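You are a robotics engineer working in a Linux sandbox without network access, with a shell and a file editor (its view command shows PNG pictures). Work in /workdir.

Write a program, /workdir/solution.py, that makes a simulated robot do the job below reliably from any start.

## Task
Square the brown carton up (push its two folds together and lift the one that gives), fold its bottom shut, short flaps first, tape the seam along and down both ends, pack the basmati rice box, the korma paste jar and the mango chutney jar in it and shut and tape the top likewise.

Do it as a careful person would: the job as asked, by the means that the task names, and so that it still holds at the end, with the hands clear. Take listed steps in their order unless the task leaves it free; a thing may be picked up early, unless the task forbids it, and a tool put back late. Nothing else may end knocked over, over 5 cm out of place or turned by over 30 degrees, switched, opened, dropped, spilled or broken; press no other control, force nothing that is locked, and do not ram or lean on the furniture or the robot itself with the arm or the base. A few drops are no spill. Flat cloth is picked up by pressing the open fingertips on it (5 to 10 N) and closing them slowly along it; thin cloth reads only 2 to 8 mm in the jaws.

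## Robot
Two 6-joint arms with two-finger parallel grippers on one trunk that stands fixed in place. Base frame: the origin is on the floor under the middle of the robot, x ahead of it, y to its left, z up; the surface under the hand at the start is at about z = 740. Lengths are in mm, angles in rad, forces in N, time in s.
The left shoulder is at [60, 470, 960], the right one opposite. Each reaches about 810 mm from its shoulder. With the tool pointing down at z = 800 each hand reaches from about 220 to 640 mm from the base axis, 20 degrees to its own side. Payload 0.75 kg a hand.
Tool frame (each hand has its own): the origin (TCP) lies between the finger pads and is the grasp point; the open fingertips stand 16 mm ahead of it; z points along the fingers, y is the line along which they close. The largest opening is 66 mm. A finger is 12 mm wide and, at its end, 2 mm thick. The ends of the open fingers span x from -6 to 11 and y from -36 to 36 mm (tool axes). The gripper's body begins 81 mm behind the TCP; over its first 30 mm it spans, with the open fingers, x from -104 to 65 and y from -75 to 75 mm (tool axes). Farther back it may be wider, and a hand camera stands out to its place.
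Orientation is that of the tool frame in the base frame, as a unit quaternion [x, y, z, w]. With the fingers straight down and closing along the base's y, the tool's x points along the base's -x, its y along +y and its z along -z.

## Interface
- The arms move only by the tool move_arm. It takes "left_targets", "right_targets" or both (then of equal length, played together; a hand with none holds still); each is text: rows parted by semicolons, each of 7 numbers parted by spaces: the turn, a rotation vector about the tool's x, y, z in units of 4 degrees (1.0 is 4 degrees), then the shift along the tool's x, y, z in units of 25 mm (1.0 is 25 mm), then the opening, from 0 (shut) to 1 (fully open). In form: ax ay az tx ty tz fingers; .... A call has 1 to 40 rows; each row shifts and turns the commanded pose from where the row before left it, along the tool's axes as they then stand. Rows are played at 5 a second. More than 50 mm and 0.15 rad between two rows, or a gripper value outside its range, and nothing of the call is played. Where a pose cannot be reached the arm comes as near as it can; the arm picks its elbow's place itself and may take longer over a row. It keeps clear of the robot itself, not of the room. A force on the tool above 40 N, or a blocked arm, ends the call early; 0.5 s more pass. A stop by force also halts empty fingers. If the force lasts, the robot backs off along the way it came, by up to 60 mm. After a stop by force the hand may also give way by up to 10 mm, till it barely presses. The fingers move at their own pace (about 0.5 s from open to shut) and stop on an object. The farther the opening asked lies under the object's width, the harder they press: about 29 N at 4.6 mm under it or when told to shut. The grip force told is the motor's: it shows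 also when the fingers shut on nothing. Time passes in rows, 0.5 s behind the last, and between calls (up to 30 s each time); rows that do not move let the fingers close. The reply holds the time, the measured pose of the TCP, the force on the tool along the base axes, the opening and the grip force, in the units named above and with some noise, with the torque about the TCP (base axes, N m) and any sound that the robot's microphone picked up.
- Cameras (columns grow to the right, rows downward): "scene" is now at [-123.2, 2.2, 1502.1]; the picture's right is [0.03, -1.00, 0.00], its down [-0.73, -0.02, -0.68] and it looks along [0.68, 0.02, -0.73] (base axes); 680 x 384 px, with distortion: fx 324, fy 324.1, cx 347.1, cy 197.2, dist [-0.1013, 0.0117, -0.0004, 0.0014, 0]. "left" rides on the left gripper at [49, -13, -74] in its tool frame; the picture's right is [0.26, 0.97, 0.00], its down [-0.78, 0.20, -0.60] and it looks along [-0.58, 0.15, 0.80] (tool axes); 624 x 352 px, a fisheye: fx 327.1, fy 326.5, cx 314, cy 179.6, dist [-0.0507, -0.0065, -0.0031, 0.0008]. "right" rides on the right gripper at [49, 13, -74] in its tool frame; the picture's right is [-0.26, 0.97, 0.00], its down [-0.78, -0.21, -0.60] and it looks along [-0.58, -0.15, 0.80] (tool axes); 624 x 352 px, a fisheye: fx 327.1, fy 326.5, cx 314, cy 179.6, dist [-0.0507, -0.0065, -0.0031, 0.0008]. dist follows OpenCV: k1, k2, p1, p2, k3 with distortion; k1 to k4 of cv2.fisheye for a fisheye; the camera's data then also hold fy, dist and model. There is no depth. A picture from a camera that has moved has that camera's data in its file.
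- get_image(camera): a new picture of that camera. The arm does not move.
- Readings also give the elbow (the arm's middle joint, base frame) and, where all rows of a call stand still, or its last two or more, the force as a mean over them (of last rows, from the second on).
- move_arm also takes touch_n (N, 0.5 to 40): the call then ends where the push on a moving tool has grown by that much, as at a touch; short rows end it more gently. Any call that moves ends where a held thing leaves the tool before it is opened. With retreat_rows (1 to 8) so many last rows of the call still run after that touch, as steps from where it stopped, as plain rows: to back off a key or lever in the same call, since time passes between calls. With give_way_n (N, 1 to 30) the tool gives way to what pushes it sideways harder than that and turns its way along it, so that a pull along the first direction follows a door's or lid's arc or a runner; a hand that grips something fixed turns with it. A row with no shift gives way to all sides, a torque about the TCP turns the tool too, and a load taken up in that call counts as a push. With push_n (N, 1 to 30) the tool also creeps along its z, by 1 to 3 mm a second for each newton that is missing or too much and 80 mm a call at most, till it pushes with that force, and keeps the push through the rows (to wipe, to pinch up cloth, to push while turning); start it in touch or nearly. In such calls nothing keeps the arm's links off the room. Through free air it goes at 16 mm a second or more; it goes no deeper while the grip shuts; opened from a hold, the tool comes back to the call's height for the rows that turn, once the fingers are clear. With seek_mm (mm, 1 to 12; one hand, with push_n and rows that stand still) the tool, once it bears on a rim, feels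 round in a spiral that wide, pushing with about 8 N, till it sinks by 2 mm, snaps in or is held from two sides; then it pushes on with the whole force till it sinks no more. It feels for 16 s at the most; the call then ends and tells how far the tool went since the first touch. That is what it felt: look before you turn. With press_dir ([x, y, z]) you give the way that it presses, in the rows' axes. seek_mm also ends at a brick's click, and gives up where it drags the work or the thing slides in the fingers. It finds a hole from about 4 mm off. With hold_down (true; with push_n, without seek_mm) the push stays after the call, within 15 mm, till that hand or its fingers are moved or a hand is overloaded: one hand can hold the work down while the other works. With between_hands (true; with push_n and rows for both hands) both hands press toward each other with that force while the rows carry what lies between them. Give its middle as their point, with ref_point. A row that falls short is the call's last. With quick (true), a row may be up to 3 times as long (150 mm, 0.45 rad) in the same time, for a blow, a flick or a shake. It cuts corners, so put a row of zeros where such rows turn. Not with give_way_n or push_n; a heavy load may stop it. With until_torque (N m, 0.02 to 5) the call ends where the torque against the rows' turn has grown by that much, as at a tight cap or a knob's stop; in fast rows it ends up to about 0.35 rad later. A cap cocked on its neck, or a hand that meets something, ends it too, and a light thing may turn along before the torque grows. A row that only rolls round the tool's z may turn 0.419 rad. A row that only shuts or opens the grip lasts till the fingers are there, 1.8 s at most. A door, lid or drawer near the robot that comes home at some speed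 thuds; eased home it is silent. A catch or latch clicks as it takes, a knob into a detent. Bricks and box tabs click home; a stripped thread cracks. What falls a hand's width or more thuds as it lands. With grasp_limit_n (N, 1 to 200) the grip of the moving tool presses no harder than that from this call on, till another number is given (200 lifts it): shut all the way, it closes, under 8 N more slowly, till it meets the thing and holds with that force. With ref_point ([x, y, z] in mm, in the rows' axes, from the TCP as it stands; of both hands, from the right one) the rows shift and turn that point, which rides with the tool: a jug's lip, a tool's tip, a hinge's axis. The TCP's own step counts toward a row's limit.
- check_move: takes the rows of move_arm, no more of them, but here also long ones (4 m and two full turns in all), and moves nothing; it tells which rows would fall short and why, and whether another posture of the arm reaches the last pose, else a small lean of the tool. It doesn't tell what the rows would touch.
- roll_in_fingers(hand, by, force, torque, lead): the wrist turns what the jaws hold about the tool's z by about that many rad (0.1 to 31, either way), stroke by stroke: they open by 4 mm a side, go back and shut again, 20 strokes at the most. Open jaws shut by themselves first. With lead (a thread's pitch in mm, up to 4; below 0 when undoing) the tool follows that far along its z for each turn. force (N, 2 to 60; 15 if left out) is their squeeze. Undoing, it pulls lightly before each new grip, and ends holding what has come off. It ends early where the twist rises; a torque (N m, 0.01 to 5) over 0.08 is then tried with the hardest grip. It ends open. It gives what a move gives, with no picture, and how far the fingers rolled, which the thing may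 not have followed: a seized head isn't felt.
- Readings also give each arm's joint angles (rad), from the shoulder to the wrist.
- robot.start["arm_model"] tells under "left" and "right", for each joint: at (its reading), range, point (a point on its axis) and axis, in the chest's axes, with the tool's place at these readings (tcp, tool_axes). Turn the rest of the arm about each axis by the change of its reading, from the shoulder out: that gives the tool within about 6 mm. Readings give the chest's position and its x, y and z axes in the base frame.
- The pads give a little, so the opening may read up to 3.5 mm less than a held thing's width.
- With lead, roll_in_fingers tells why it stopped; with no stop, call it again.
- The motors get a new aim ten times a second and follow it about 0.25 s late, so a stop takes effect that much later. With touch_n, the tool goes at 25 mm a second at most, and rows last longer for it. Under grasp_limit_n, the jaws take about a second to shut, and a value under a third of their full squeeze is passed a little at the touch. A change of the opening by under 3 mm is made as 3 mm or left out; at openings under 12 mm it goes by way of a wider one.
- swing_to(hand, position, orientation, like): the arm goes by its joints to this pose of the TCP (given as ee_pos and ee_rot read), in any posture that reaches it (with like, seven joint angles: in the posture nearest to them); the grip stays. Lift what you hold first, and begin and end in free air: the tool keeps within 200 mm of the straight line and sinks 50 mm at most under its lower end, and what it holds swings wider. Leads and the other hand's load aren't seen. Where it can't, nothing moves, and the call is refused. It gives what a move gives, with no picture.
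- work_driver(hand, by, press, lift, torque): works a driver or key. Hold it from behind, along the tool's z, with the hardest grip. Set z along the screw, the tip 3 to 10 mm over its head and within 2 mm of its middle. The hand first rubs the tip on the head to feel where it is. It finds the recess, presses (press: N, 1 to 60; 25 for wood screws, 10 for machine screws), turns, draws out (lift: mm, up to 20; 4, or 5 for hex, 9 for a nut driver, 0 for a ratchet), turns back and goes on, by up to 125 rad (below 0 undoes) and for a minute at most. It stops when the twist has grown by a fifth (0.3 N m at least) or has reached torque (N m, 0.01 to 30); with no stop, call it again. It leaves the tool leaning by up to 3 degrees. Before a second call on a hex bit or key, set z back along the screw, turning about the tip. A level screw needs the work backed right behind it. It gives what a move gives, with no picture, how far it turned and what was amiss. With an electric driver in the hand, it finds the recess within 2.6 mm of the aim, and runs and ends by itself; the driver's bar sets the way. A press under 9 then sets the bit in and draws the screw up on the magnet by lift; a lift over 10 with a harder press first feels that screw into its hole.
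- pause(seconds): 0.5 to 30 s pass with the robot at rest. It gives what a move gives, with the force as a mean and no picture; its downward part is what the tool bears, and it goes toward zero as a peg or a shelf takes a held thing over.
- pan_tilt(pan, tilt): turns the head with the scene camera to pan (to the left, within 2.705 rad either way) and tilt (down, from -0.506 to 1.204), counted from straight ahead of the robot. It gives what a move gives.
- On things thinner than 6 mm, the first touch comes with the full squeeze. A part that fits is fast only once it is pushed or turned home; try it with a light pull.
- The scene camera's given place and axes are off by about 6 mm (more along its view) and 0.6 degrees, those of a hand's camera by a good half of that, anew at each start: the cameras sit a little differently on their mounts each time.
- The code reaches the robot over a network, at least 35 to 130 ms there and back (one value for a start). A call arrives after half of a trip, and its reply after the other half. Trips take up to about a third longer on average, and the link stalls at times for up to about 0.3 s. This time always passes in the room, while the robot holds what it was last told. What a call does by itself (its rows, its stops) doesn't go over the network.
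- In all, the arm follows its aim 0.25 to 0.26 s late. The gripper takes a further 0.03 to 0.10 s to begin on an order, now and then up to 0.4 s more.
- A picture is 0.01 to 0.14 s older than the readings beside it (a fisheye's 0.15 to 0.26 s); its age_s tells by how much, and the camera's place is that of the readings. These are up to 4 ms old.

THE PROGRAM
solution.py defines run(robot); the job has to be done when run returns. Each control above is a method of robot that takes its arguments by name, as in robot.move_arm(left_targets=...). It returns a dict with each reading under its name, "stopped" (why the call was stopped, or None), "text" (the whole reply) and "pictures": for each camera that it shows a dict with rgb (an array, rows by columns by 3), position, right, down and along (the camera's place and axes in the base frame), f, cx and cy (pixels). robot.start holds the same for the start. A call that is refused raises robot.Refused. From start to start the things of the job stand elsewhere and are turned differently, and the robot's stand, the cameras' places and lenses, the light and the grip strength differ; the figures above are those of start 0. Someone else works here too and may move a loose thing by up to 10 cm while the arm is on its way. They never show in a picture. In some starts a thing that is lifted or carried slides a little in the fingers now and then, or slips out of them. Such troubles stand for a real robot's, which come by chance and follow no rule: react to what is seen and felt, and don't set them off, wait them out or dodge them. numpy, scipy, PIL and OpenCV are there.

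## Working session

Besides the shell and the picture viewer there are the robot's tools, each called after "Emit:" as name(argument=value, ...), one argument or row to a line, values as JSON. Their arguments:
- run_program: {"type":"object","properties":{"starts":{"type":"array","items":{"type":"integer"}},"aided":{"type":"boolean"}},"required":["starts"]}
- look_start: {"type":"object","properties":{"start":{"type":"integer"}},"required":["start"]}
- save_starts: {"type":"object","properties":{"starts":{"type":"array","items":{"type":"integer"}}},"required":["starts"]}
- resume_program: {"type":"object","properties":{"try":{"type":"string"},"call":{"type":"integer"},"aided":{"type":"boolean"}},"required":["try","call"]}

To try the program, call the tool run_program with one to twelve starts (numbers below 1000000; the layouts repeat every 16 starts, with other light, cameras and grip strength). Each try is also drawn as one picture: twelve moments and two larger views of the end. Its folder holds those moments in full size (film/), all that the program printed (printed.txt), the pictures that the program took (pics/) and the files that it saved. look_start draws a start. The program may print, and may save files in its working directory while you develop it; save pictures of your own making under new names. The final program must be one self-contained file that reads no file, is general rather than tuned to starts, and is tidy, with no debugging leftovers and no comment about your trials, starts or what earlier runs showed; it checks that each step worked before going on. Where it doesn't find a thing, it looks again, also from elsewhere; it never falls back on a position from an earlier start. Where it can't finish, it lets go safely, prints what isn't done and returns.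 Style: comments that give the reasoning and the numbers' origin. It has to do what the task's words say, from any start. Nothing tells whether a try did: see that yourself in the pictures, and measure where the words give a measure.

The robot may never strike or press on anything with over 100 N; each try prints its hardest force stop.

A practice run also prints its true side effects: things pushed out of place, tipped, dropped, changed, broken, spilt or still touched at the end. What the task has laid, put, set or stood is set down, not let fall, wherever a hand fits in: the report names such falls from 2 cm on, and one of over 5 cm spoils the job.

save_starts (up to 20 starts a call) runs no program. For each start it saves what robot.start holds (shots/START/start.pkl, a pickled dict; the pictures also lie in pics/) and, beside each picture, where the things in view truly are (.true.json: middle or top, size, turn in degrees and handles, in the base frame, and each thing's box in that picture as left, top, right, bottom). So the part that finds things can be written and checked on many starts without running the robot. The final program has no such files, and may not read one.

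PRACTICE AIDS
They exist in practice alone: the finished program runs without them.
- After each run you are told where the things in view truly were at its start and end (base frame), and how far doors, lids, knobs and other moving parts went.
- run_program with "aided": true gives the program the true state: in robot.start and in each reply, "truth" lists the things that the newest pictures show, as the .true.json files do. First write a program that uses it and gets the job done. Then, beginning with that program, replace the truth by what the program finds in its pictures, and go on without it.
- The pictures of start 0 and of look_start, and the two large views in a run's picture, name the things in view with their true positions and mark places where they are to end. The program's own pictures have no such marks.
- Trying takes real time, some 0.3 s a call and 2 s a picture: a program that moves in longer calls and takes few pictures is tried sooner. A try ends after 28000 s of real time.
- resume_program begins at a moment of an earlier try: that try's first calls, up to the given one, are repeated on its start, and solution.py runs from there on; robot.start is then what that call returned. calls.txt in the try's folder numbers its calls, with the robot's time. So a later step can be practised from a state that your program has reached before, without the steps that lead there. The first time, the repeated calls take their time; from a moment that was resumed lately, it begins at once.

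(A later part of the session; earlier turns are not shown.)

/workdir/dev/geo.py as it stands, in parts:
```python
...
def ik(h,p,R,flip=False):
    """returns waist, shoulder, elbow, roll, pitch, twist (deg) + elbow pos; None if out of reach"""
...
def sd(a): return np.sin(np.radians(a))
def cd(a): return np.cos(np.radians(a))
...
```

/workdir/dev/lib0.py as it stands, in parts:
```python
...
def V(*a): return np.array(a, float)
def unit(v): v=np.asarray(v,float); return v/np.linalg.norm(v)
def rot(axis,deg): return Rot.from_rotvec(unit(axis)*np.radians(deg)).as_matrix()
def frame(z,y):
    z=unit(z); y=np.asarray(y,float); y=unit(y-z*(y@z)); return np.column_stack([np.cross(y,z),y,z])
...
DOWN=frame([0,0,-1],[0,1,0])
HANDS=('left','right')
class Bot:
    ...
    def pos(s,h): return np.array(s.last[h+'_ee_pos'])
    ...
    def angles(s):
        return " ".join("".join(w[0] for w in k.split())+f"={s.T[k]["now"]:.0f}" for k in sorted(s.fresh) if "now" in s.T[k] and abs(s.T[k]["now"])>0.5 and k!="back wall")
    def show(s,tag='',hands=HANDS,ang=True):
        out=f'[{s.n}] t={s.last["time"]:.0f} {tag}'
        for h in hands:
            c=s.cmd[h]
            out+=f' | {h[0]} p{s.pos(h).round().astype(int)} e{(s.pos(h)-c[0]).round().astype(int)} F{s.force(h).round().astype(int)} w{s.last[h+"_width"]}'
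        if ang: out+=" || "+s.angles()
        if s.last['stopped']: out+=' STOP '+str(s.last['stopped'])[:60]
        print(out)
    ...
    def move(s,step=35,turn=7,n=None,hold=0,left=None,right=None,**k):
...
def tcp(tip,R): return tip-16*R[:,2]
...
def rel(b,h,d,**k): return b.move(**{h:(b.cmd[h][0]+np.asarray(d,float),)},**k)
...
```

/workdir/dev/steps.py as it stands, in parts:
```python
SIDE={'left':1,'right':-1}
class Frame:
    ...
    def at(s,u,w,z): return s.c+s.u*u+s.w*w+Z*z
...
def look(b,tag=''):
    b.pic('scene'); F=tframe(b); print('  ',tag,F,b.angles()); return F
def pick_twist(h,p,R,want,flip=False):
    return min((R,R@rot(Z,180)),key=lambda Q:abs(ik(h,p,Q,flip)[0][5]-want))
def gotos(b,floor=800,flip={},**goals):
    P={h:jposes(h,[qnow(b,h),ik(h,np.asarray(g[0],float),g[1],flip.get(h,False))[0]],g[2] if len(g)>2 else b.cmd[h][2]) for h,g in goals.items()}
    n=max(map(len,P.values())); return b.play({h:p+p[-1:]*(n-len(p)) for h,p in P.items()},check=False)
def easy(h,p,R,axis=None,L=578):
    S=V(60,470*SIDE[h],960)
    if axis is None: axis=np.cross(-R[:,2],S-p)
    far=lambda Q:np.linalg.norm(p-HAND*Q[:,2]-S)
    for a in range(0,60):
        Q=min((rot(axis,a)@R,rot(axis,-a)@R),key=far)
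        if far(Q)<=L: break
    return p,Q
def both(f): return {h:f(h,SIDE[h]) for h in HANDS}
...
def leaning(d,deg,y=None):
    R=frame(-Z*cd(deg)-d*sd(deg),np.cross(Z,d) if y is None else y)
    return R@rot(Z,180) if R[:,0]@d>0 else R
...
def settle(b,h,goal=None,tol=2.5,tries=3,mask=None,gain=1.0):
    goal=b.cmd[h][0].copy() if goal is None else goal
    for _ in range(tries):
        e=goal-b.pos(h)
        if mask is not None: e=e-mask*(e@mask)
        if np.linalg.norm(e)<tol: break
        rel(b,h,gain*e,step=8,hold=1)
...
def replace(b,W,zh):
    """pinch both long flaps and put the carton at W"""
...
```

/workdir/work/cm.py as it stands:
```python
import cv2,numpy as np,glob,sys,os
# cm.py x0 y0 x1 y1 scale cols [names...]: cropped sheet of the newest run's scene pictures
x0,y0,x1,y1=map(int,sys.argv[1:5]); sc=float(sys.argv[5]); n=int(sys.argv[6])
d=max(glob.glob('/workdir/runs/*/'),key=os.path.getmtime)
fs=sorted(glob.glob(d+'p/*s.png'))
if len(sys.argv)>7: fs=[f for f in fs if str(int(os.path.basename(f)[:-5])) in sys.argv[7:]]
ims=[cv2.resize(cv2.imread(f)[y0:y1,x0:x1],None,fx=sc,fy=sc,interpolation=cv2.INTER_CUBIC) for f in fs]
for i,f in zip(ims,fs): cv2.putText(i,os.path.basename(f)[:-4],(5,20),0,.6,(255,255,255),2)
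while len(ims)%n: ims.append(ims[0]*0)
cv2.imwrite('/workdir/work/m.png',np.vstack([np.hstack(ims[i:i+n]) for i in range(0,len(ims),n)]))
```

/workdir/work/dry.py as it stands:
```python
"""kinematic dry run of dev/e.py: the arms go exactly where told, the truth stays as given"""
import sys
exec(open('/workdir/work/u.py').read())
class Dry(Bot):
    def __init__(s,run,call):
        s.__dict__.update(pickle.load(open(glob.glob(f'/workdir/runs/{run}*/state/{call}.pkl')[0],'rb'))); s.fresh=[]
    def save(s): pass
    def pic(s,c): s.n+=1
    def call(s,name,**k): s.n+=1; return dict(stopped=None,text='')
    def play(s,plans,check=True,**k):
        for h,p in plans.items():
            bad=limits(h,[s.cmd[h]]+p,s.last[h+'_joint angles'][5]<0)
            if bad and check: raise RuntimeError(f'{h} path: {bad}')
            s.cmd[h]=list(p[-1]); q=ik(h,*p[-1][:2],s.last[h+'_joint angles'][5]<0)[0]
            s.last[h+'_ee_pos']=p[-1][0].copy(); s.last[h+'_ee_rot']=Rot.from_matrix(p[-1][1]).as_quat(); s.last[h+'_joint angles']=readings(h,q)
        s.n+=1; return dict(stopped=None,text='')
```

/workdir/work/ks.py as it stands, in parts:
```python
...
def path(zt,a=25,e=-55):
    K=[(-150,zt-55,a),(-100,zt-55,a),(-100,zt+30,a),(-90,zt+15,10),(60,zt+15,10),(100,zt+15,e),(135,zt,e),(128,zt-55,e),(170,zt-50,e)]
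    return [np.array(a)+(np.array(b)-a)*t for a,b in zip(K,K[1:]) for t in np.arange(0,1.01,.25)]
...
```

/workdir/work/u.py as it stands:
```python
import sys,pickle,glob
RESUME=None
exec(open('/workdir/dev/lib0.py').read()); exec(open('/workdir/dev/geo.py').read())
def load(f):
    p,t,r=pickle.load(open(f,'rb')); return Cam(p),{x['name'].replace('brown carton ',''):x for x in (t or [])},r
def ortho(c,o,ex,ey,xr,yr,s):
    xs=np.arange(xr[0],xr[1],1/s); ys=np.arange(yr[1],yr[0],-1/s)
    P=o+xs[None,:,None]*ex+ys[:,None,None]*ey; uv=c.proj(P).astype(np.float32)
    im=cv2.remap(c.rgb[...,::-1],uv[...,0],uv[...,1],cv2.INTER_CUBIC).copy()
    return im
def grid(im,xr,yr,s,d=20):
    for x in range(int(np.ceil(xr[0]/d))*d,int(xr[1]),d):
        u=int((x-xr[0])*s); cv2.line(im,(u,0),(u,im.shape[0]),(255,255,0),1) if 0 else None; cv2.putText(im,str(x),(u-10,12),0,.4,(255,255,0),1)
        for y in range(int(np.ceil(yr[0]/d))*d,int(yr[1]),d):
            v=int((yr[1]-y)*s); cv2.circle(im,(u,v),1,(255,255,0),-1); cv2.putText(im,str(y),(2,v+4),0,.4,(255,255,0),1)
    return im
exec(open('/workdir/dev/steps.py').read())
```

View /workdir/work/m.png

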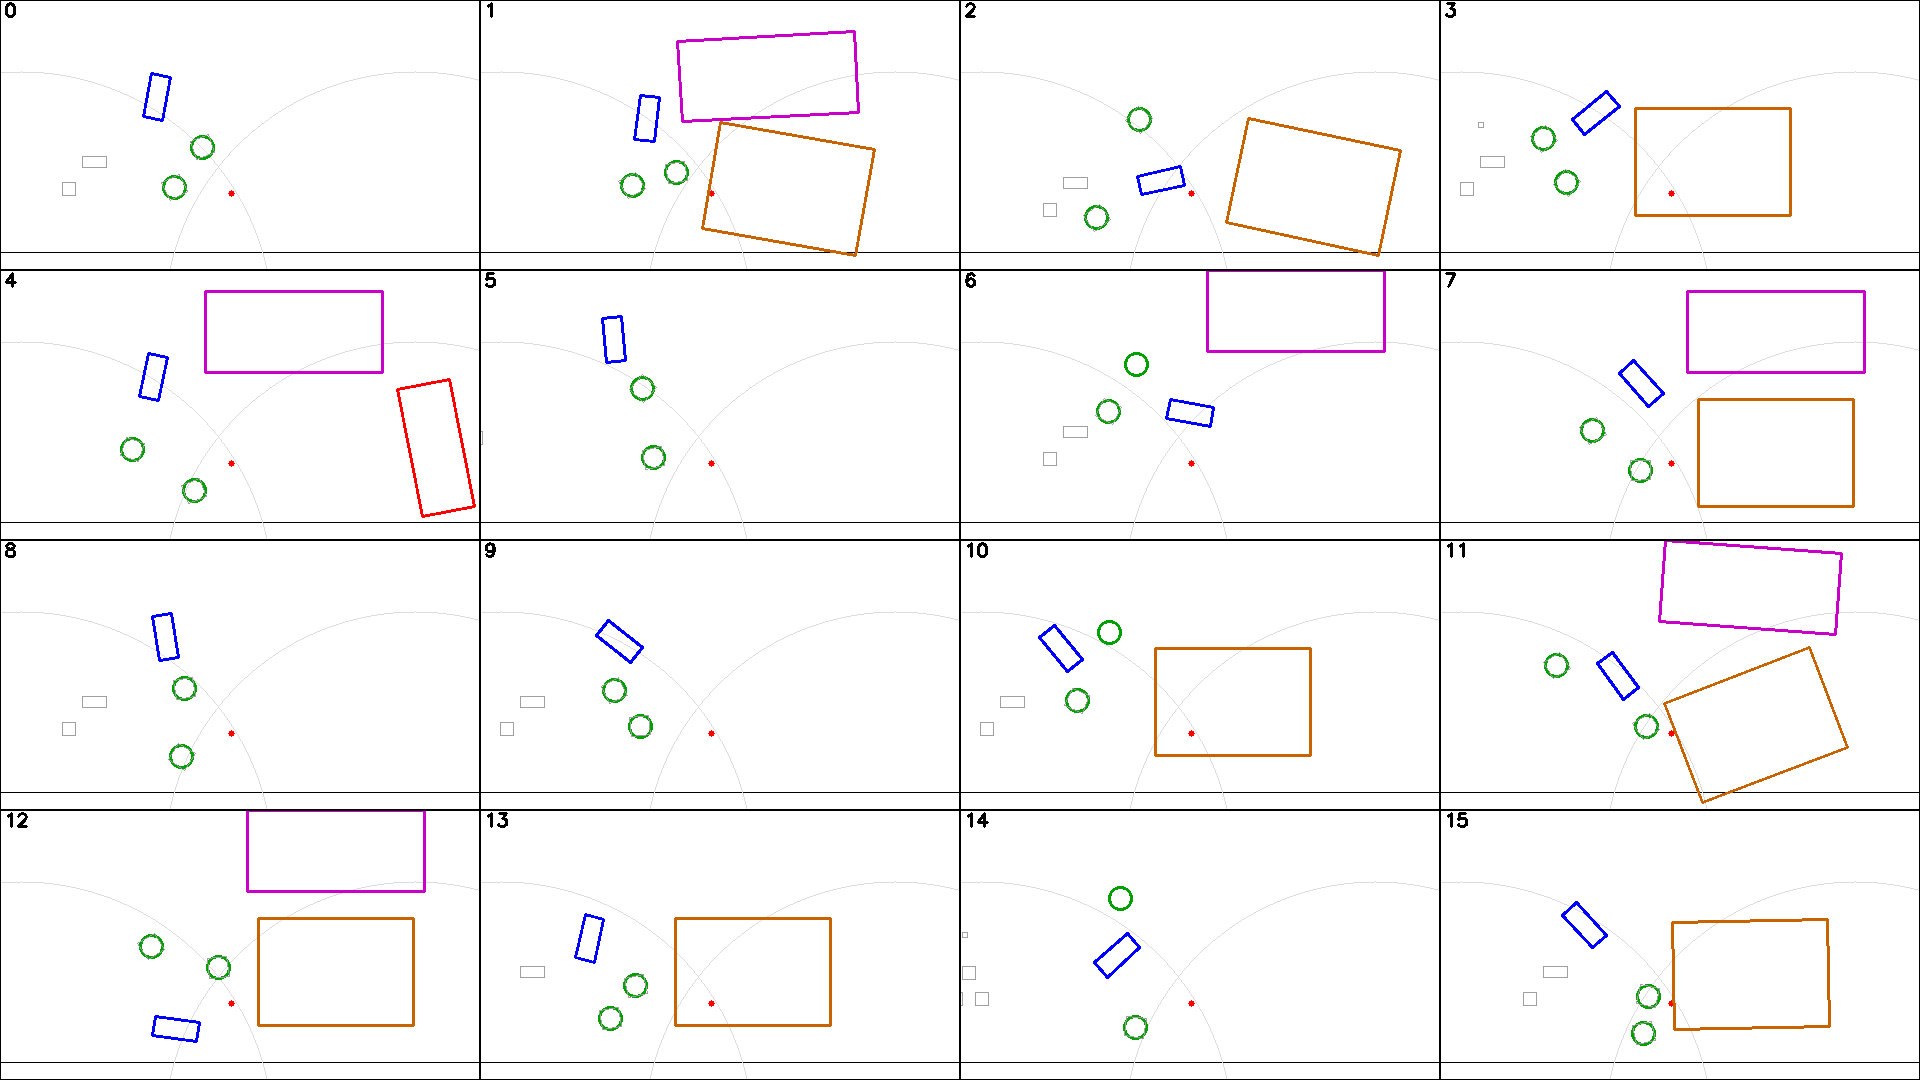

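```bash
cd /workdir; cat >> dev/steps.py <<'E'
def steer(b,W,zh):
    F=look(b,'steer'); z=zh+62; tw={}
    def pose(F,h,s,up,g):
        p=F.at(110*s,0,z+up); R=frame(-Z,F.u)
        if h not in tw: tw[h]=min((0,180),key=lambda t:abs(ik(h,*easy(h,p,R@rot(Z,t)))[0][5]-30))
        return (*easy(h,p,R@rot(Z,tw[h]),F.u,588),g)
    gotos(b,**both(lambda h,s:pose(F,h,s,50,.6))); b.move(**both(lambda h,s:pose(F,h,s,0,.6)),step=10,hold=1)
    b.move(**both(lambda h,s:(None,None,0)),hold=4); G=F; b.show('pinched')
    for _ in range(2):
        F=look(b,'pinched'); G=Frame(G.c+W.c-F.c,G.psi+W.psi-F.psi); b.move(**both(lambda h,s:pose(G,h,s,0,0)),step=8,turn=3,hold=1)
    b.move(**both(lambda h,s:(None,None,.6)),hold=3); b.move(**both(lambda h,s:pose(G,h,s,50,.6)),step=12,hold=1)
def poke(F,h,d,zh,x,z,lean,tw=45,side=0):
    s=SIDE[h]; t=np.cross(d,Z); R=rot(t,-s*lean)@frame(-Z,np.cross(-Z,rot(Z,tw)@(-s*d)))
    return (*easy(h,tcp(F.c+s*x*d+side*t+Z*(zh+z),R),R,L=588),0)
def splay(b,F,d,half,zh,top,tw):
    def P(a,inn=5,up=0,r=54): return both(lambda h,s:poke(F,h,d,zh,half+r*sd(a)-inn*cd(a),r*cd(a)+inn*sd(a)+up,14,tw[h]))
    gotos(b,**P(0,20,55)); b.move(**P(0,20),step=12,hold=1); b.pic('scene'); b.show('in')
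    for a in np.linspace(15,top,5): b.move(**P(a),step=8,hold=int(a==top))
    b.pic('scene'); b.show(a); print('     ',tframe(b))
    for a in (top-25,40): b.move(**P(a,12),step=10)
    b.move(**P(0,5,55),step=15)
def pick(b,name,R,z=797):
    t=b.T[name]; G=V(*t['centre'][:2],z); gotos(b,left=(G+150*Z,R,1)); b.pic('left')
    b.move(left=(G+45*Z,),step=15,hold=1); settle(b,'left',mask=Z); b.pic('left'); rel(b,'left',[0,0,z-b.pos('left')[2]],step=8,hold=1)
    b.move(left=(None,None,0),hold=4); b.show(name,['left'],0); b.pic('left'); zg=b.pos('left')[2]
    b.move(left=easy('left',G+200*Z,R,L=590),step=15,hold=1); b.pic('scene'); print('   ',b.T[name]['centre'],b.T[name].get('tilt'),b.pos('left')); return zg
def put(b,name,p,R,floor=747,zg=797):
    p=V(p[0],p[1],zg+floor-740)
    gotos(b,left=easy('left',p+190*Z,R,L=585)); b.move(left=easy('left',p+75*Z,R,L=590),step=12,hold=1); settle(b,'left',mask=Z); b.pic('scene'); b.pic('left'); b.show('over',['left'])
    b.move(left=(b.cmd['left'][0]+Z*(p[2]-2-b.pos('left')[2]),easy('left',p,R,L=592)[1]),step=6,hold=2); b.show('down',['left'])
    b.move(left=(None,None,(b.last['left_width']+10)/66),hold=3); b.move(left=easy('left',b.cmd['left'][0]+150*Z,b.cmd['left'][1],L=590),step=12); b.pic('scene')
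    F=tframe(b); t=b.T[name]; print('   ',F,(np.array(t['centre'])-F.c)@np.column_stack([F.u,F.w,Z]),t['yaw'],t.get('tilt'),name in b.fresh)
E
cat > dev/e.py <<'E'
def run(robot):
    b=Bot(robot); W=Frame((342,-42),57)
    steer(b,W,841); F=look(b,'steered')
    splay(b,F,F.u,110,841,78,{'left':45,'right':45}); F=look(b,'short'); splay(b,F,F.w,75,845,90,{'left':45,'right':-135}); F=look(b,'long'); print(b.n)
    gotos(b,right=(V(380,-330,1020),DOWN,1))
    t=b.T['basmati rice box']; R=frame(-Z,V(-sd(t['yaw']),cd(t['yaw']),0)); R=pick_twist('left',np.array(t['centre']),R,0)
    zg=pick(b,'basmati rice box',R); p=F.at(60,0,800); put(b,'basmati rice box',p,pick_twist('left',p,frame(-Z,F.u),0),zg=zg); print(b.n)
E
python3 - <<'E' | grep -v '^\[\|mid'
exec(open('/workdir/work/dry.py').read()); exec(open('/workdir/dev/e.py').read())
b=Dry('074',233); b.fresh=list(b.T); W=F=Frame((342,-42),57)
for d,half in ((F.u,110),(F.w,75)):
  for h in HANDS: print(h,[(t,int(ik(h,*poke(F,h,d,841,half,60,14,t)[:2])[0][5])) for t in (45,135,-135,-45)])
tframe=lambda b:W
Bot=lambda r:b
run(None)
E
./mk dev/e.py 074 233
```

```text
left [(45, 92), (135, 2), (-135, -87), (-45, -177)]
right [(45, 25), (135, -64), (-135, -154), (-45, 115)]
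left [(45, -148), (135, 121), (-135, 31), (-45, -58)]
right [(45, 134), (135, 44), (-135, -45), (-45, -135)]
   steer c[342. -42.] psi57.0 bbf=89 btf=1 fbf=89 ftf=2 lbf=90 ltf=-1 lw=89 rbf=90 rtf=1 rw=89
   pinched c[342. -42.] psi57.0 bbf=89 btf=1 fbf=89 ftf=2 lbf=90 ltf=-1 lw=89 rbf=90 rtf=1 rw=89
   pinched c[342. -42.] psi57.0 bbf=89 btf=1 fbf=89 ftf=2 lbf=90 ltf=-1 lw=89 rbf=90 rtf=1 rw=89
   steered c[342. -42.] psi57.0 bbf=89 btf=1 fbf=89 ftf=2 lbf=90 ltf=-1 lw=89 rbf=90 rtf=1 rw=89
      c[342. -42.] psi57.0
   short c[342. -42.] psi57.0 bbf=89 btf=1 fbf=89 ftf=2 lbf=90 ltf=-1 lw=89 rbf=90 rtf=1 rw=89
      c[342. -42.] psi57.0
   long c[342. -42.] psi57.0 bbf=89 btf=1 fbf=89 ftf=2 lbf=90 ltf=-1 lw=89 rbf=90 rtf=1 rw=89
270
    [572.0, 280.0, 773.0] 0 [572. 280. 997.]
    c[342. -42.] psi57.0 [-17.5 395.3 773. ] 40.0 0 True
288
```

```bash
cd /workdir; sed -i "s/{'left':45,'right':-135}/{'left':-45,'right':-45}/" dev/e.py; ./mk dev/e.py 074 233
```

```text
(no output)
```

Emit:
resume_program(
  try="074_start10",
  call=233,
  aided=true,
)

```text
start 10: the program ran to its end; ended at 379 s after 25 calls; force stops 0; side effects: none; picture: runs/076_start10/film.png
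truly, at the start (base frame, mm): brown carton middle [445.0, -55.0, 742.0], turned -90.0 degrees; basmati rice box middle [572.0, 280.0, 773.0], turned 40.0 degrees; brown carton inside top [400.0, -55.0, 818.0], turned -90.0 degrees; korma paste jar middle [610.0, 165.0, 773.0], turned 123.0 degrees; mango chutney jar middle [447.0, 241.0, 773.0], turned -113.0 degrees; brown carton left bottom flap middle [360.0, -20.0, 748.0], turned to 0.0 degrees (shut 90.0, open 0.0); brown carton front bottom flap middle [356.0, -55.0, 742.0], turned to 0.0 degrees (shut 90.0, open 0.0); lid middle [447.0, 241.0, 802.0], turned -113.0 degrees; brown carton left wall middle [445.0, -20.0, 748.0], turned to 2.0 degrees (shut 90.0, open 0.0); brown carton back bottom flap middle [356.0, -205.0, 751.0], turned to 0.0 degrees (shut 90.0, open 0.0); brown carton back wall middle [445.0, -205.0, 751.0], turned to 178.0 degrees (shut 90.0, open 0.0); brown carton left top flap middle [530.0, -20.0, 748.0], turned to 0.0 degrees (shut 90.0, open 0.0); brown carton front top flap middle [534.0, -55.0, 742.0], turned to 0.0 degrees (shut 90.0, open 0.0); gold star middle [445.0, 395.0, 777.0], turned -90.0 degrees; brown carton back top flap middle [534.0, -205.0, 751.0], turned to 0.0 degrees (shut 90.0, open 0.0); wooden bead middle [380.0, 456.0, 752.0], turned 90.0 degrees
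truly, at the end (base frame, mm): brown carton middle [387.0, 19.0, 792.0], turned -35.0 degrees; basmati rice box middle [572.0, 280.0, 773.0], turned 40.0 degrees; brown carton inside top [342.0, -44.0, 749.0], turned -35.0 degrees; korma paste jar middle [610.0, 165.0, 773.0], turned 123.0 degrees; mango chutney jar middle [447.0, 241.0, 773.0], turned -113.0 degrees; brown carton front top flap middle [387.0, 20.0, 881.0], turned to 1.6 degrees (shut 90.0, open 0.0); brown carton right top flap middle [452.0, -118.0, 874.0], turned to -29.7 degrees (shut 90.0, open 0.0); brown carton left top flap middle [235.0, 33.0, 872.0], turned to -34.2 degrees (shut 90.0, open 0.0); brown carton back top flap middle [303.0, -106.0, 884.0], turned to 1.3 degrees (shut 90.0, open 0.0); brown carton left wall middle [252.0, 19.0, 794.0], turned to 88.7 degrees (shut 90.0, open 0.0); brown carton right wall middle [435.0, -109.0, 794.0], turned to 88.7 degrees (shut 90.0, open 0.0); brown carton back wall middle [301.0, -109.0, 795.0], turned to 91.3 degrees (shut 90.0, open 0.0); brown carton left bottom flap middle [283.0, -3.0, 747.0], turned to 89.6 degrees (shut 90.0, open 0.0); brown carton right bottom flap middle [403.0, -88.0, 747.0], turned to 89.7 degrees (shut 90.0, open 0.0); brown carton front bottom flap middle [364.0, -13.0, 742.0], turned to 88.9 degrees (shut 90.0, open 0.0); brown carton back bottom flap middle [322.0, -78.0, 743.0], turned to 89.0 degrees (shut 90.0, open 0.0)
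truly, parts that move: brown carton left bottom flap turns from 90 (shut) to 0 (open) degrees: 0 at the start, 0 to 89.6 on the way, 89.6 at the end; brown carton front bottom flap turns from 90 (shut) to 0 (open) degrees: 0 at the start, 0 to 88.9 on the way, 88.9 at the end; brown carton left wall turns from 90 (shut) to 0 (open) degrees: 2 at the start, 2 to 88.7 on the way, 88.7 at the end; brown carton back bottom flap turns from 90 (shut) to 0 (open) degrees: 0 at the start, 0 to 89.1 on the way, 89 at the end; brown carton back wall turns from 90 (shut) to 0 (open) degrees: 178 at the start, 91.3 to 178 on the way, 91.3 at the end; brown carton left top flap turns from 90 (shut) to 0 (open) degrees: 0 at the start, -70.3 to 0 on the way, -34.2 at the end; brown carton front top flap turns from 90 (shut) to 0 (open) degrees: 0 at the start, -37.6 to 14.8 on the way, 1.6 at the end; brown carton back top flap turns from 90 (shut) to 0 (open) degrees: 0 at the start, 0 to 1.3 on the way, 1.3 at the end
```

```bash
cd /workdir; cat > lg <<'E'
#!/bin/bash
cat $(ls -dt /workdir/runs/*/|head -1)log.txt | sed 's/ bbf=89//;s/ fbf=89//;s/ lbf=90//;s/ rbf=90//;s/ lw=89//;s/ rw=89//' | cut -c1-${1:-200}
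E
chmod +x lg; ./lg; python3 work/cm.py 130 130 460 384 1.0 5; python3 - <<'E'
import cv2,glob,os,numpy as np
d=max(glob.glob('/workdir/runs/*/'),key=os.path.getmtime); a=cv2.imread('/workdir/work/m.png')
L=np.hstack([cv2.resize(cv2.imread(f),(412,232)) for f in sorted(glob.glob(d+'p/*l.png'))[:4]]); L=np.pad(L,((0,0),(0,a.shape[1]-L.shape[1]),(0,0)))
cv2.imwrite('/workdir/work/m.png',np.vstack([a,L]))
E
```

```text
   steer c[384.5 -66. ] psi60.6 btf=1 ftf=2 ltf=-1 rtf=1
[237] t=354 pinched | l p[290  -9 908] e[1 3 5] F[-2  5  2] w2.5 | r p[ 490 -113  901] e[ 9  7 -2] F[15 14  0] w2.5 || btf=1 ftf=2 ltf=-1
   pinched c[388.5 -64. ] psi59.9 btf=1 ftf=2 ltf=-1
   pinched c[349. -45.] psi56.3 btf=1 ftf=2 ltf=-1
   steered c[340. -46.] psi58.2 btf=1 ftf=2 ltf=-1
[247] t=366 in | l p[258   5 918] e[-2  2  8] F[ 0 -1  5] w0.0 | r p[436 -92 926] e[16  4 16] F[8 8 8] w0.0 || btf=1 ftf=2 ltf=-1
[253] t=371 78.0 | l p[204  44 878] e[4 3 5] F[ 5 -9  3] w0.0 | r p[ 488 -123  891] e[ 8 11 18] F[2 4 7] w0.0 || btf=1 ftf=2 ltf=-70 rtf=-61
      c[340.5 -45.5] psi57.1
   short c[343.5 -45. ] psi55.0 btf=1 ftf=2 ltf=-34 rtf=-30
    >> left hand out of reach, approached as far as the arm can: row 17 (row 17: the arm would meet the other arm; short by 3.0 mm and 0.052 rad)
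    >> right hand out of reach, approached as far as the arm can: row 17 (row 17: the arm would meet the other arm; short by 2.0 mm and 0.052 rad)
Traceback (most recent call last):
  File "solution.py", line 451, in run
    try: _run(robot)
         ~~~~^^^^^^^
  File "solution.py", line 443, in run
    splay(b,F,F.u,110,841,78,{'left':45,'right':45}); F=look(b,'short'); splay(b,F,F.w,75,845,90,{'left':-45,'right':-45}); F=look(b,'long'); print(b.n)
                                                                         ~~~~~^^^^^^^^^^^^^^^^^^^^^^^^^^^^^^^^^^^^^^^^^^^^
  File "solution.py", line 424, in splay
    gotos(b,**P(0,20,55)); b.move(**P(0,20),step=12,hold=1); b.pic('scene'); b.show('in')
    ~~~~~^^^^^^^^^^^^^^^^
  File "solution.py", line 217, in gotos
    n=max(map(len,P.values())); return b.play({h:p+p[-1:]*(n-len(p)) for h,p in P.items()},check=False)
                                       ~~~~~~^^^^^^^^^^^^^^^^^^^^^^^^^^^^^^^^^^^^^^^^^^^^^^^^^^^^^^^^^^
  File "solution.py", line 60, in play
    s.save(); raise RuntimeError('fell short')
              ^^^^^^^^^^^^^^^^^^^^^^^^^^^^^^^^
RuntimeError: fell shortTraceback (most recent call last):
  File "<stdin>", line 3, in <module>
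    return _nx.concatenate(arrs, 1, dtype=dtype, casting=casting)
           ~~~~~~~~~~~~~~~^^^^^^^^^^^^^^^^^^^^^^^^^^^^^^^^^^^^^^^
ValueError: need at least one array to concatenate
```

View /workdir/work/m.png

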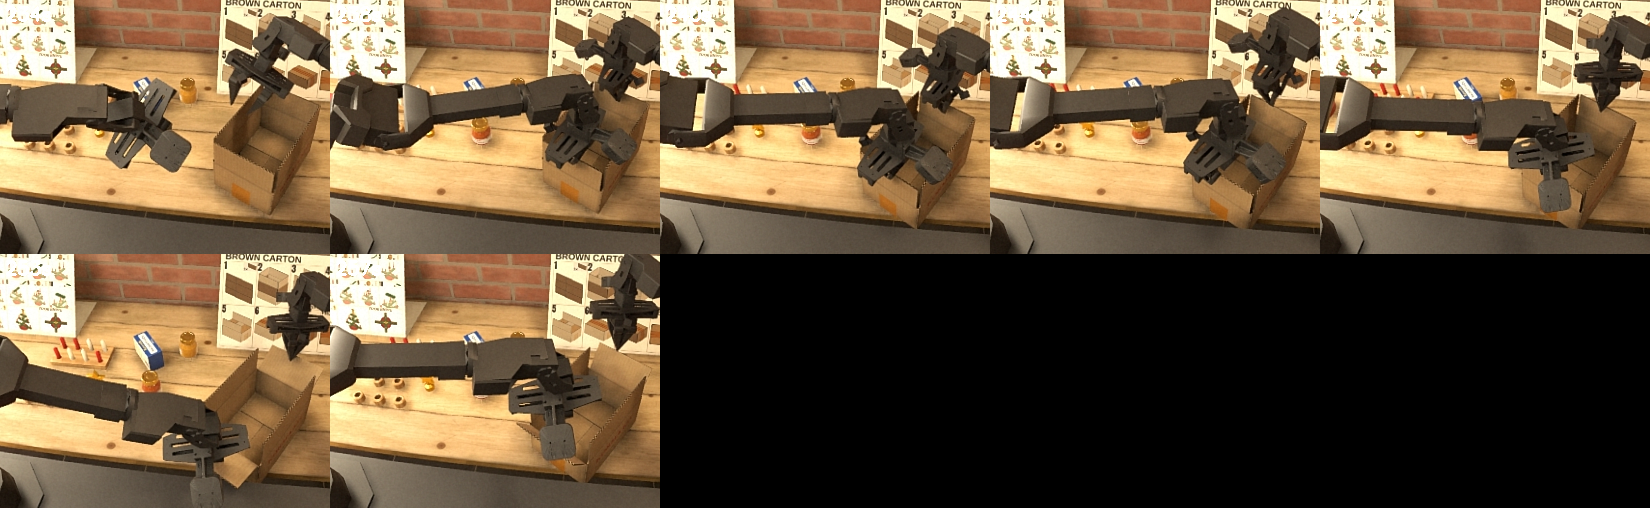

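```bash
cd /workdir; python3 - <<'E'
s=open('dev/steps.py').read()
s=s.replace("def splay(b,F,d,half,zh,top,tw):","def splay(b,F,d,half,zh,top,tw,lean=14):").replace("up,14,tw[h]))","up,lean,tw[h]))")
s=s.replace("gotos(b,**P(0,20,55)); b.move(**P(0,20),step=12,hold=1)","b.move(**both(lambda h,s:(b.cmd[h][0]+s*60*Y,))); gotos(b,**P(0,-50,60)); b.move(**P(0,16,50)); b.move(**P(0,16),step=12,hold=1)")
open('dev/steps.py','w').write(s)
s=open('dev/e.py').read()
s=s.replace("    steer(b,W,841); F=look(b,'steered')\n","").replace("splay(b,F,F.u,110,841,78,{'left':45,'right':45}); ","").replace("'right':-45})","'right':-45},18)")
open('dev/e.py','w').write(s)
E
cat > work/sheet.py <<'E'
import cv2,glob,os,numpy as np,sys
# sheet.py x0 y0 x1 y1 cols [numbers]: scene crops and hand pictures of the newest run, in order
x0,y0,x1,y1,n=map(int,sys.argv[1:6]); d=max(glob.glob('/workdir/runs/*/'),key=os.path.getmtime); ims=[]; W=1600//n; H=W*2//3
for f in sorted(glob.glob(d+'p/*.png')):
    k=os.path.basename(f)[:-4]
    if len(sys.argv)>6 and str(int(k[:-1])) not in sys.argv[6:]: continue
    i=cv2.imread(f); i=i[y0:y1,x0:x1] if k[-1]=='s' else i; s=min(W/i.shape[1],H/i.shape[0]); i=cv2.resize(i,None,fx=s,fy=s,interpolation=cv2.INTER_CUBIC)[:H,:W]
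    i=np.pad(i,((0,H-i.shape[0]),(0,W-i.shape[1]),(0,0))); cv2.putText(i,k,(5,20),0,.6,(255,255,255),2); ims.append(i)
while len(ims)%n: ims.append(ims[0]*0)
cv2.imwrite('/workdir/work/m.png',np.vstack([np.hstack(ims[i:i+n]) for i in range(0,len(ims),n)]))
E
./mk dev/e.py 076 256; tail -4 runs/076_start10/calls.txt
```

```text
255 373.6 s move_arm
256 375.1 s move_arm
257 375.2 s get_image
258 379.2 s move_arm
```

Emit:
resume_program(
  try="076_start10",
  call=256,
  aided=true,
)

```text
start 10: the program ran to its end; ended at 437 s after 38 calls; force stops 0; side effects: none; picture: runs/077_start10/film.png
truly, at the start (base frame, mm): brown carton middle [445.0, -55.0, 742.0], turned -90.0 degrees; basmati rice box middle [572.0, 280.0, 773.0], turned 40.0 degrees; brown carton inside top [400.0, -55.0, 818.0], turned -90.0 degrees; korma paste jar middle [610.0, 165.0, 773.0], turned 123.0 degrees; mango chutney jar middle [447.0, 241.0, 773.0], turned -113.0 degrees; brown carton left bottom flap middle [360.0, -20.0, 748.0], turned to 0.0 degrees (shut 90.0, open 0.0); brown carton front bottom flap middle [356.0, -55.0, 742.0], turned to 0.0 degrees (shut 90.0, open 0.0); lid middle [447.0, 241.0, 802.0], turned -113.0 degrees; brown carton left wall middle [445.0, -20.0, 748.0], turned to 2.0 degrees (shut 90.0, open 0.0); brown carton back bottom flap middle [356.0, -205.0, 751.0], turned to 0.0 degrees (shut 90.0, open 0.0); brown carton back wall middle [445.0, -205.0, 751.0], turned to 178.0 degrees (shut 90.0, open 0.0); brown carton left top flap middle [530.0, -20.0, 748.0], turned to 0.0 degrees (shut 90.0, open 0.0); brown carton front top flap middle [534.0, -55.0, 742.0], turned to 0.0 degrees (shut 90.0, open 0.0); gold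 star middle [445.0, 395.0, 777.0], turned -90.0 degrees; brown carton back top flap middle [534.0, -205.0, 751.0], turned to 0.0 degrees (shut 90.0, open 0.0); wooden bead middle [380.0, 456.0, 752.0], turned 90.0 degrees
truly, at the end (base frame, mm): brown carton middle [384.0, 18.0, 795.0], turned -35.0 degrees; basmati rice box middle [293.0, -13.0, 781.0], turned -126.0 degrees; brown carton inside top [341.0, -44.0, 749.0], turned -35.0 degrees; korma paste jar middle [610.0, 165.0, 773.0], turned 123.0 degrees; mango chutney jar middle [447.0, 241.0, 773.0], turned -113.0 degrees; brown carton left top flap middle [231.0, 29.0, 872.0], turned to -34.1 degrees (shut 90.0, open 0.0); brown carton front top flap middle [395.0, 33.0, 879.0], turned to -31.0 degrees (shut 90.0, open 0.0); brown carton back top flap middle [289.0, -124.0, 877.0], turned to -24.7 degrees (shut 90.0, open 0.0); brown carton left wall middle [250.0, 19.0, 794.0], turned to 88.6 degrees (shut 90.0, open 0.0); brown carton back wall middle [299.0, -109.0, 792.0], turned to 91.3 degrees (shut 90.0, open 0.0); brown carton left bottom flap middle [282.0, -2.0, 747.0], turned to 89.6 degrees (shut 90.0, open 0.0); brown carton right top flap middle [448.0, -122.0, 874.0], turned to -29.6 degrees (shut 90.0, open 0.0); brown carton front bottom flap middle [363.0, -12.0, 743.0], turned to 88.9 degrees (shut 90.0, open 0.0); brown carton back bottom flap middle [321.0, -77.0, 742.0], turned to 89.0 degrees (shut 90.0, open 0.0); brown carton right wall middle [433.0, -110.0, 794.0], turned to 88.7 degrees (shut 90.0, open 0.0); brown carton right bottom flap middle [402.0, -88.0, 747.0], turned to 89.7 degrees (shut 90.0, open 0.0)
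truly, parts that move: brown carton left bottom flap turns from 90 (shut) to 0 (open) degrees: 0 at the start, 0 to 89.6 on the way, 89.6 at the end; brown carton front bottom flap turns from 90 (shut) to 0 (open) degrees: 0 at the start, 0 to 88.9 on the way, 88.9 at the end; brown carton left wall turns from 90 (shut) to 0 (open) degrees: 2 at the start, 2 to 88.7 on the way, 88.6 at the end; brown carton back bottom flap turns from 90 (shut) to 0 (open) degrees: 0 at the start, 0 to 89.1 on the way, 89 at the end; brown carton back wall turns from 90 (shut) to 0 (open) degrees: 178 at the start, 91.3 to 178 on the way, 91.3 at the end; brown carton left top flap turns from 90 (shut) to 0 (open) degrees: 0 at the start, -70.3 to 0 on the way, -34.1 at the end; brown carton front top flap turns from 90 (shut) to 0 (open) degrees: 0 at the start, -64.6 to 1.6 on the way, -31 at the end; brown carton back top flap turns from 90 (shut) to 0 (open) degrees: 0 at the start, -53.6 to 1.3 on the way, -24.7 at the end
```

```bash
cd /workdir; ./lg; python3 work/sheet.py 130 150 460 384 4
```

```text
   short c[343.5 -45. ] psi55.0 btf=1 ftf=2 ltf=-34 rtf=-30
[262] t=386 in | l p[375   8 917] e[-6  1  3] F[ 1 -2  4] w0.0 | r p[322 -96 933] e[15  1 18] F[2 0 4] w0.0 || btf=1 ftf=2 ltf=-34 rtf=-30
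[268] t=392 90.0 | l p[403  52 876] e[-17 -13  11] F[-2 -4 11] w0.0 | r p[ 286 -150  892] e[19  5 27] F[ 2  5 10] w0.0 || btf=-54 ftf=-65 ltf=-34 rtf=-30
      c[341.5 -46. ] psi55.7
   long c[342.  -44.5] psi55.0 btf=-25 ftf=-31 ltf=-34 rtf=-30
272
[281] t=414 basmati rice box | l p[573 280 803] e[-7  2  3] F[-4  2  5] w44.6
    [570.0, 280.0, 953.0] 1 [569.9 281.2 982.5]
[290] t=428 over | l p[293 -11 883] e[-7  3 -2] F[-8 14 -4] w44.6 || btf=-25 ftf=-31 ltf=-34 rtf=-30
[291] t=432 down | l p[294 -11 813] e[-6  3  4] F[ 0 -1  3] w44.6 || btf=-25 ftf=-31 ltf=-34 rtf=-30
    c[341.5 -45.5] psi54.8 [ 58.4  -1.4 781. ] -126.0 1 True
294
```

View /workdir/work/m.png

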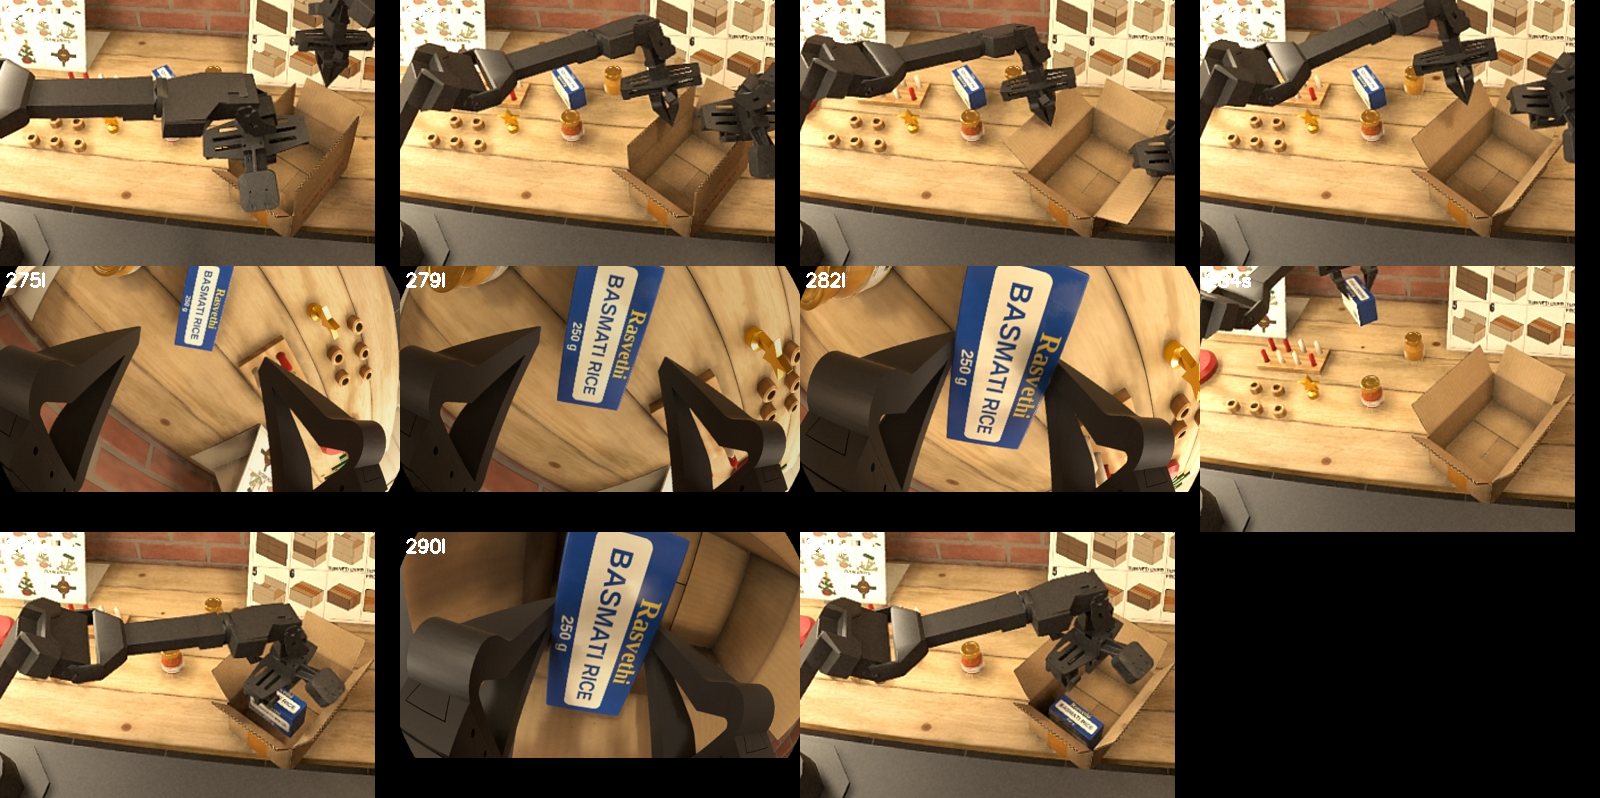

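```bash
cd /workdir; cat > dev/e.py <<'E'
def run(robot):
    b=Bot(robot); F=look(b); S=V(60,470,0)
    def radial(p,lean=0):
        d=unit((S-p)*[1,1,0]); return leaning(d,lean)@rot(Z,180)
    k='korma paste jar'; p=np.array(b.T[k]['centre']); zg=pick(b,k,radial(p,18)); q=V(310,250,0); put(b,k,q,radial(q,18),740,zg); print(b.T[k]['centre'])
    for k,s in ((k,-1),('mango chutney jar',1)):
        p=np.array(b.T[k]['centre']); zg=pick(b,k,radial(p),800); F=tframe(b); p=F.at(-2,32*s,800); put(b,k,p,frame(-Z,np.cross(-Z,s*F.w)),zg=zg); print(b.n,b.angles())
E
python3 - <<'E' | grep -v '^\[\|mid'
exec(open('/workdir/work/dry.py').read()); exec(open('/workdir/dev/e.py').read())
b=Dry('077',294); b.fresh=list(b.T)
Bot=lambda r:b
run(None)
E
./mk dev/e.py 077 294
```

```text
    c[341.5 -45.5] psi54.8 bbf=89 btf=-25 fbf=89 ftf=-31 lbf=90 ltf=-34 lw=89 rbf=90 rtf=-30 rw=89
    [610.0, 165.0, 773.0] 0 [610. 165. 997.]
    c[341.5 -45.5] psi54.8 [-98.2 326.7 773. ] 123.0 0 TrueTraceback (most recent call last):
  File "<stdin>", line 4, in <module>
  File "<string>", line 7, in run
  File "<string>", line 231, in pick
  File "<string>", line 17, in gotos
TypeError: 'NoneType' object is not subscriptable
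```

Emit:
resume_program(
  try="077_start10",
  call=294,
  aided=true,
)

```text
start 10: the program ran to its end; ended at 528 s after 61 calls; force stops 0; side effects: none; picture: runs/078_start10/film.png
truly, at the start (base frame, mm): brown carton middle [445.0, -55.0, 742.0], turned -90.0 degrees; basmati rice box middle [572.0, 280.0, 773.0], turned 40.0 degrees; brown carton inside top [400.0, -55.0, 818.0], turned -90.0 degrees; korma paste jar middle [610.0, 165.0, 773.0], turned 123.0 degrees; mango chutney jar middle [447.0, 241.0, 773.0], turned -113.0 degrees; brown carton left bottom flap middle [360.0, -20.0, 748.0], turned to 0.0 degrees (shut 90.0, open 0.0); brown carton front bottom flap middle [356.0, -55.0, 742.0], turned to 0.0 degrees (shut 90.0, open 0.0); lid middle [447.0, 241.0, 802.0], turned -113.0 degrees; brown carton left wall middle [445.0, -20.0, 748.0], turned to 2.0 degrees (shut 90.0, open 0.0); brown carton back bottom flap middle [356.0, -205.0, 751.0], turned to 0.0 degrees (shut 90.0, open 0.0); brown carton back wall middle [445.0, -205.0, 751.0], turned to 178.0 degrees (shut 90.0, open 0.0); brown carton left top flap middle [530.0, -20.0, 748.0], turned to 0.0 degrees (shut 90.0, open 0.0); brown carton front top flap middle [534.0, -55.0, 742.0], turned to 0.0 degrees (shut 90.0, open 0.0); gold star middle [445.0, 395.0, 777.0], turned -90.0 degrees; brown carton back top flap middle [534.0, -205.0, 751.0], turned to 0.0 degrees (shut 90.0, open 0.0); wooden bead middle [380.0, 456.0, 752.0], turned 90.0 degrees
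truly, at the end (base frame, mm): brown carton middle [384.0, 18.0, 795.0], turned -35.0 degrees; basmati rice box middle [290.0, -10.0, 781.0], turned -125.0 degrees; brown carton inside top [341.0, -44.0, 749.0], turned -35.0 degrees; korma paste jar middle [326.0, -84.0, 776.0], turned -156.0 degrees; mango chutney jar middle [365.0, -20.0, 778.0], turned 154.0 degrees; brown carton front top flap middle [395.0, 33.0, 879.0], turned to -30.9 degrees (shut 90.0, open 0.0); lid middle [364.0, -21.0, 807.0], turned 154.0 degrees; brown carton back top flap middle [289.0, -124.0, 877.0], turned to -24.7 degrees (shut 90.0, open 0.0); brown carton right top flap middle [448.0, -121.0, 874.0], turned to -29.6 degrees (shut 90.0, open 0.0); lid middle [326.0, -84.0, 806.0], turned -156.0 degrees; brown carton left top flap middle [231.0, 29.0, 872.0], turned to -34.1 degrees (shut 90.0, open 0.0); brown carton back wall middle [299.0, -109.0, 792.0], turned to 91.4 degrees (shut 90.0, open 0.0); brown carton right wall middle [433.0, -110.0, 794.0], turned to 88.6 degrees (shut 90.0, open 0.0); brown carton left wall middle [250.0, 19.0, 794.0], turned to 88.6 degrees (shut 90.0, open 0.0); brown carton front bottom flap middle [363.0, -12.0, 743.0], turned to 88.9 degrees (shut 90.0, open 0.0); brown carton right bottom flap middle [402.0, -88.0, 747.0], turned to 89.7 degrees (shut 90.0, open 0.0)
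truly, parts that move: brown carton left bottom flap turns from 90 (shut) to 0 (open) degrees: 0 at the start, 0 to 89.6 on the way, 89.6 at the end; brown carton front bottom flap turns from 90 (shut) to 0 (open) degrees: 0 at the start, 0 to 88.9 on the way, 88.9 at the end; brown carton left wall turns from 90 (shut) to 0 (open) degrees: 2 at the start, 2 to 88.7 on the way, 88.6 at the end; brown carton back bottom flap turns from 90 (shut) to 0 (open) degrees: 0 at the start, 0 to 89 on the way, 89 at the end; brown carton back wall turns from 90 (shut) to 0 (open) degrees: 178 at the start, 91.3 to 178 on the way, 91.4 at the end; brown carton left top flap turns from 90 (shut) to 0 (open) degrees: 0 at the start, -34.2 to 0 on the way, -34.1 at the end; brown carton front top flap turns from 90 (shut) to 0 (open) degrees: 0 at the start, -64.6 to 1.6 on the way, -30.9 at the end; brown carton back top flap turns from 90 (shut) to 0 (open) degrees: 0 at the start, -53.6 to 1.3 on the way, -24.7 at the end
```

```bash
cd /workdir; ./lg; python3 work/sheet.py 130 150 460 384 5
```

```text
    c[341.5 -45.5] psi54.8 btf=-25 ftf=-31 ltf=-34 rtf=-30
[302] t=448 korma paste jar | l p[608 165 800] e[-8  1 -2] F[-5  3  6] w45.4
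    [610.0, 164.0, 941.0] 5 [605.9 166.6 969.6]
[311] t=459 over | l p[310 249 876] e[-8  5  1] F[-6  4 -1] w43.9 || btf=-25 ftf=-31 ltf=-34 rtf=-30
[312] t=463 down | l p[313 245 803] e[-5  1  6] F[ 1 -1  3] w43.9 || btf=-25 ftf=-31 ltf=-34 rtf=-30
    c[341. -44.] psi55.0 [187.3 220.4 773. ] 112.0 0 True
[314.0, 244.0, 773.0]
[323] t=477 korma paste jar | l p[316 242 802] e[-4  0  6] F[-1  1  6] w44.3
    [307.0, 248.0, 963.0] 2 [310.1 246.6 993.2]
[331] t=488 over | l p[324 -72 880] e[-5  5 -4] F[-11  21  -4] w44.3 || btf=-25 ftf=-31 ltf=-34 rtf=-30
[332] t=492 down | l p[324 -73 808] e[-5  4 -3] F[-9 19  0] w44.3 || btf=-25 ftf=-31 rtf=-30
    c[341.5 -45.5] psi54.8 [ -9.5 -40.4 777. ] -156.0 0 True
335 btf=-25 ftf=-31 ltf=-34 rtf=-30
[343] t=509 mango chutney jar | l p[452 239 802] e[-4  1  3] F[ 4 -3  7] w43.6
    [439.0, 245.0, 955.0] 2 [444.3 243.4 984.6]
[351] t=520 over | l p[360 -19 880] e[-5  3 -4] F[-12  19  -4] w43.6 || btf=-25 ftf=-31 ltf=-34 rtf=-30
[352] t=523 down | l p[360 -19 812] e[-6  3  2] F[ 1 -2  2] w43.6 || btf=-25 ftf=-31
    c[341.5 -45.5] psi54.8 [ -4.5  34.4 778. ] 154.0 2 True
355 btf=-25 ftf=-31 ltf=-34 rtf=-30
```

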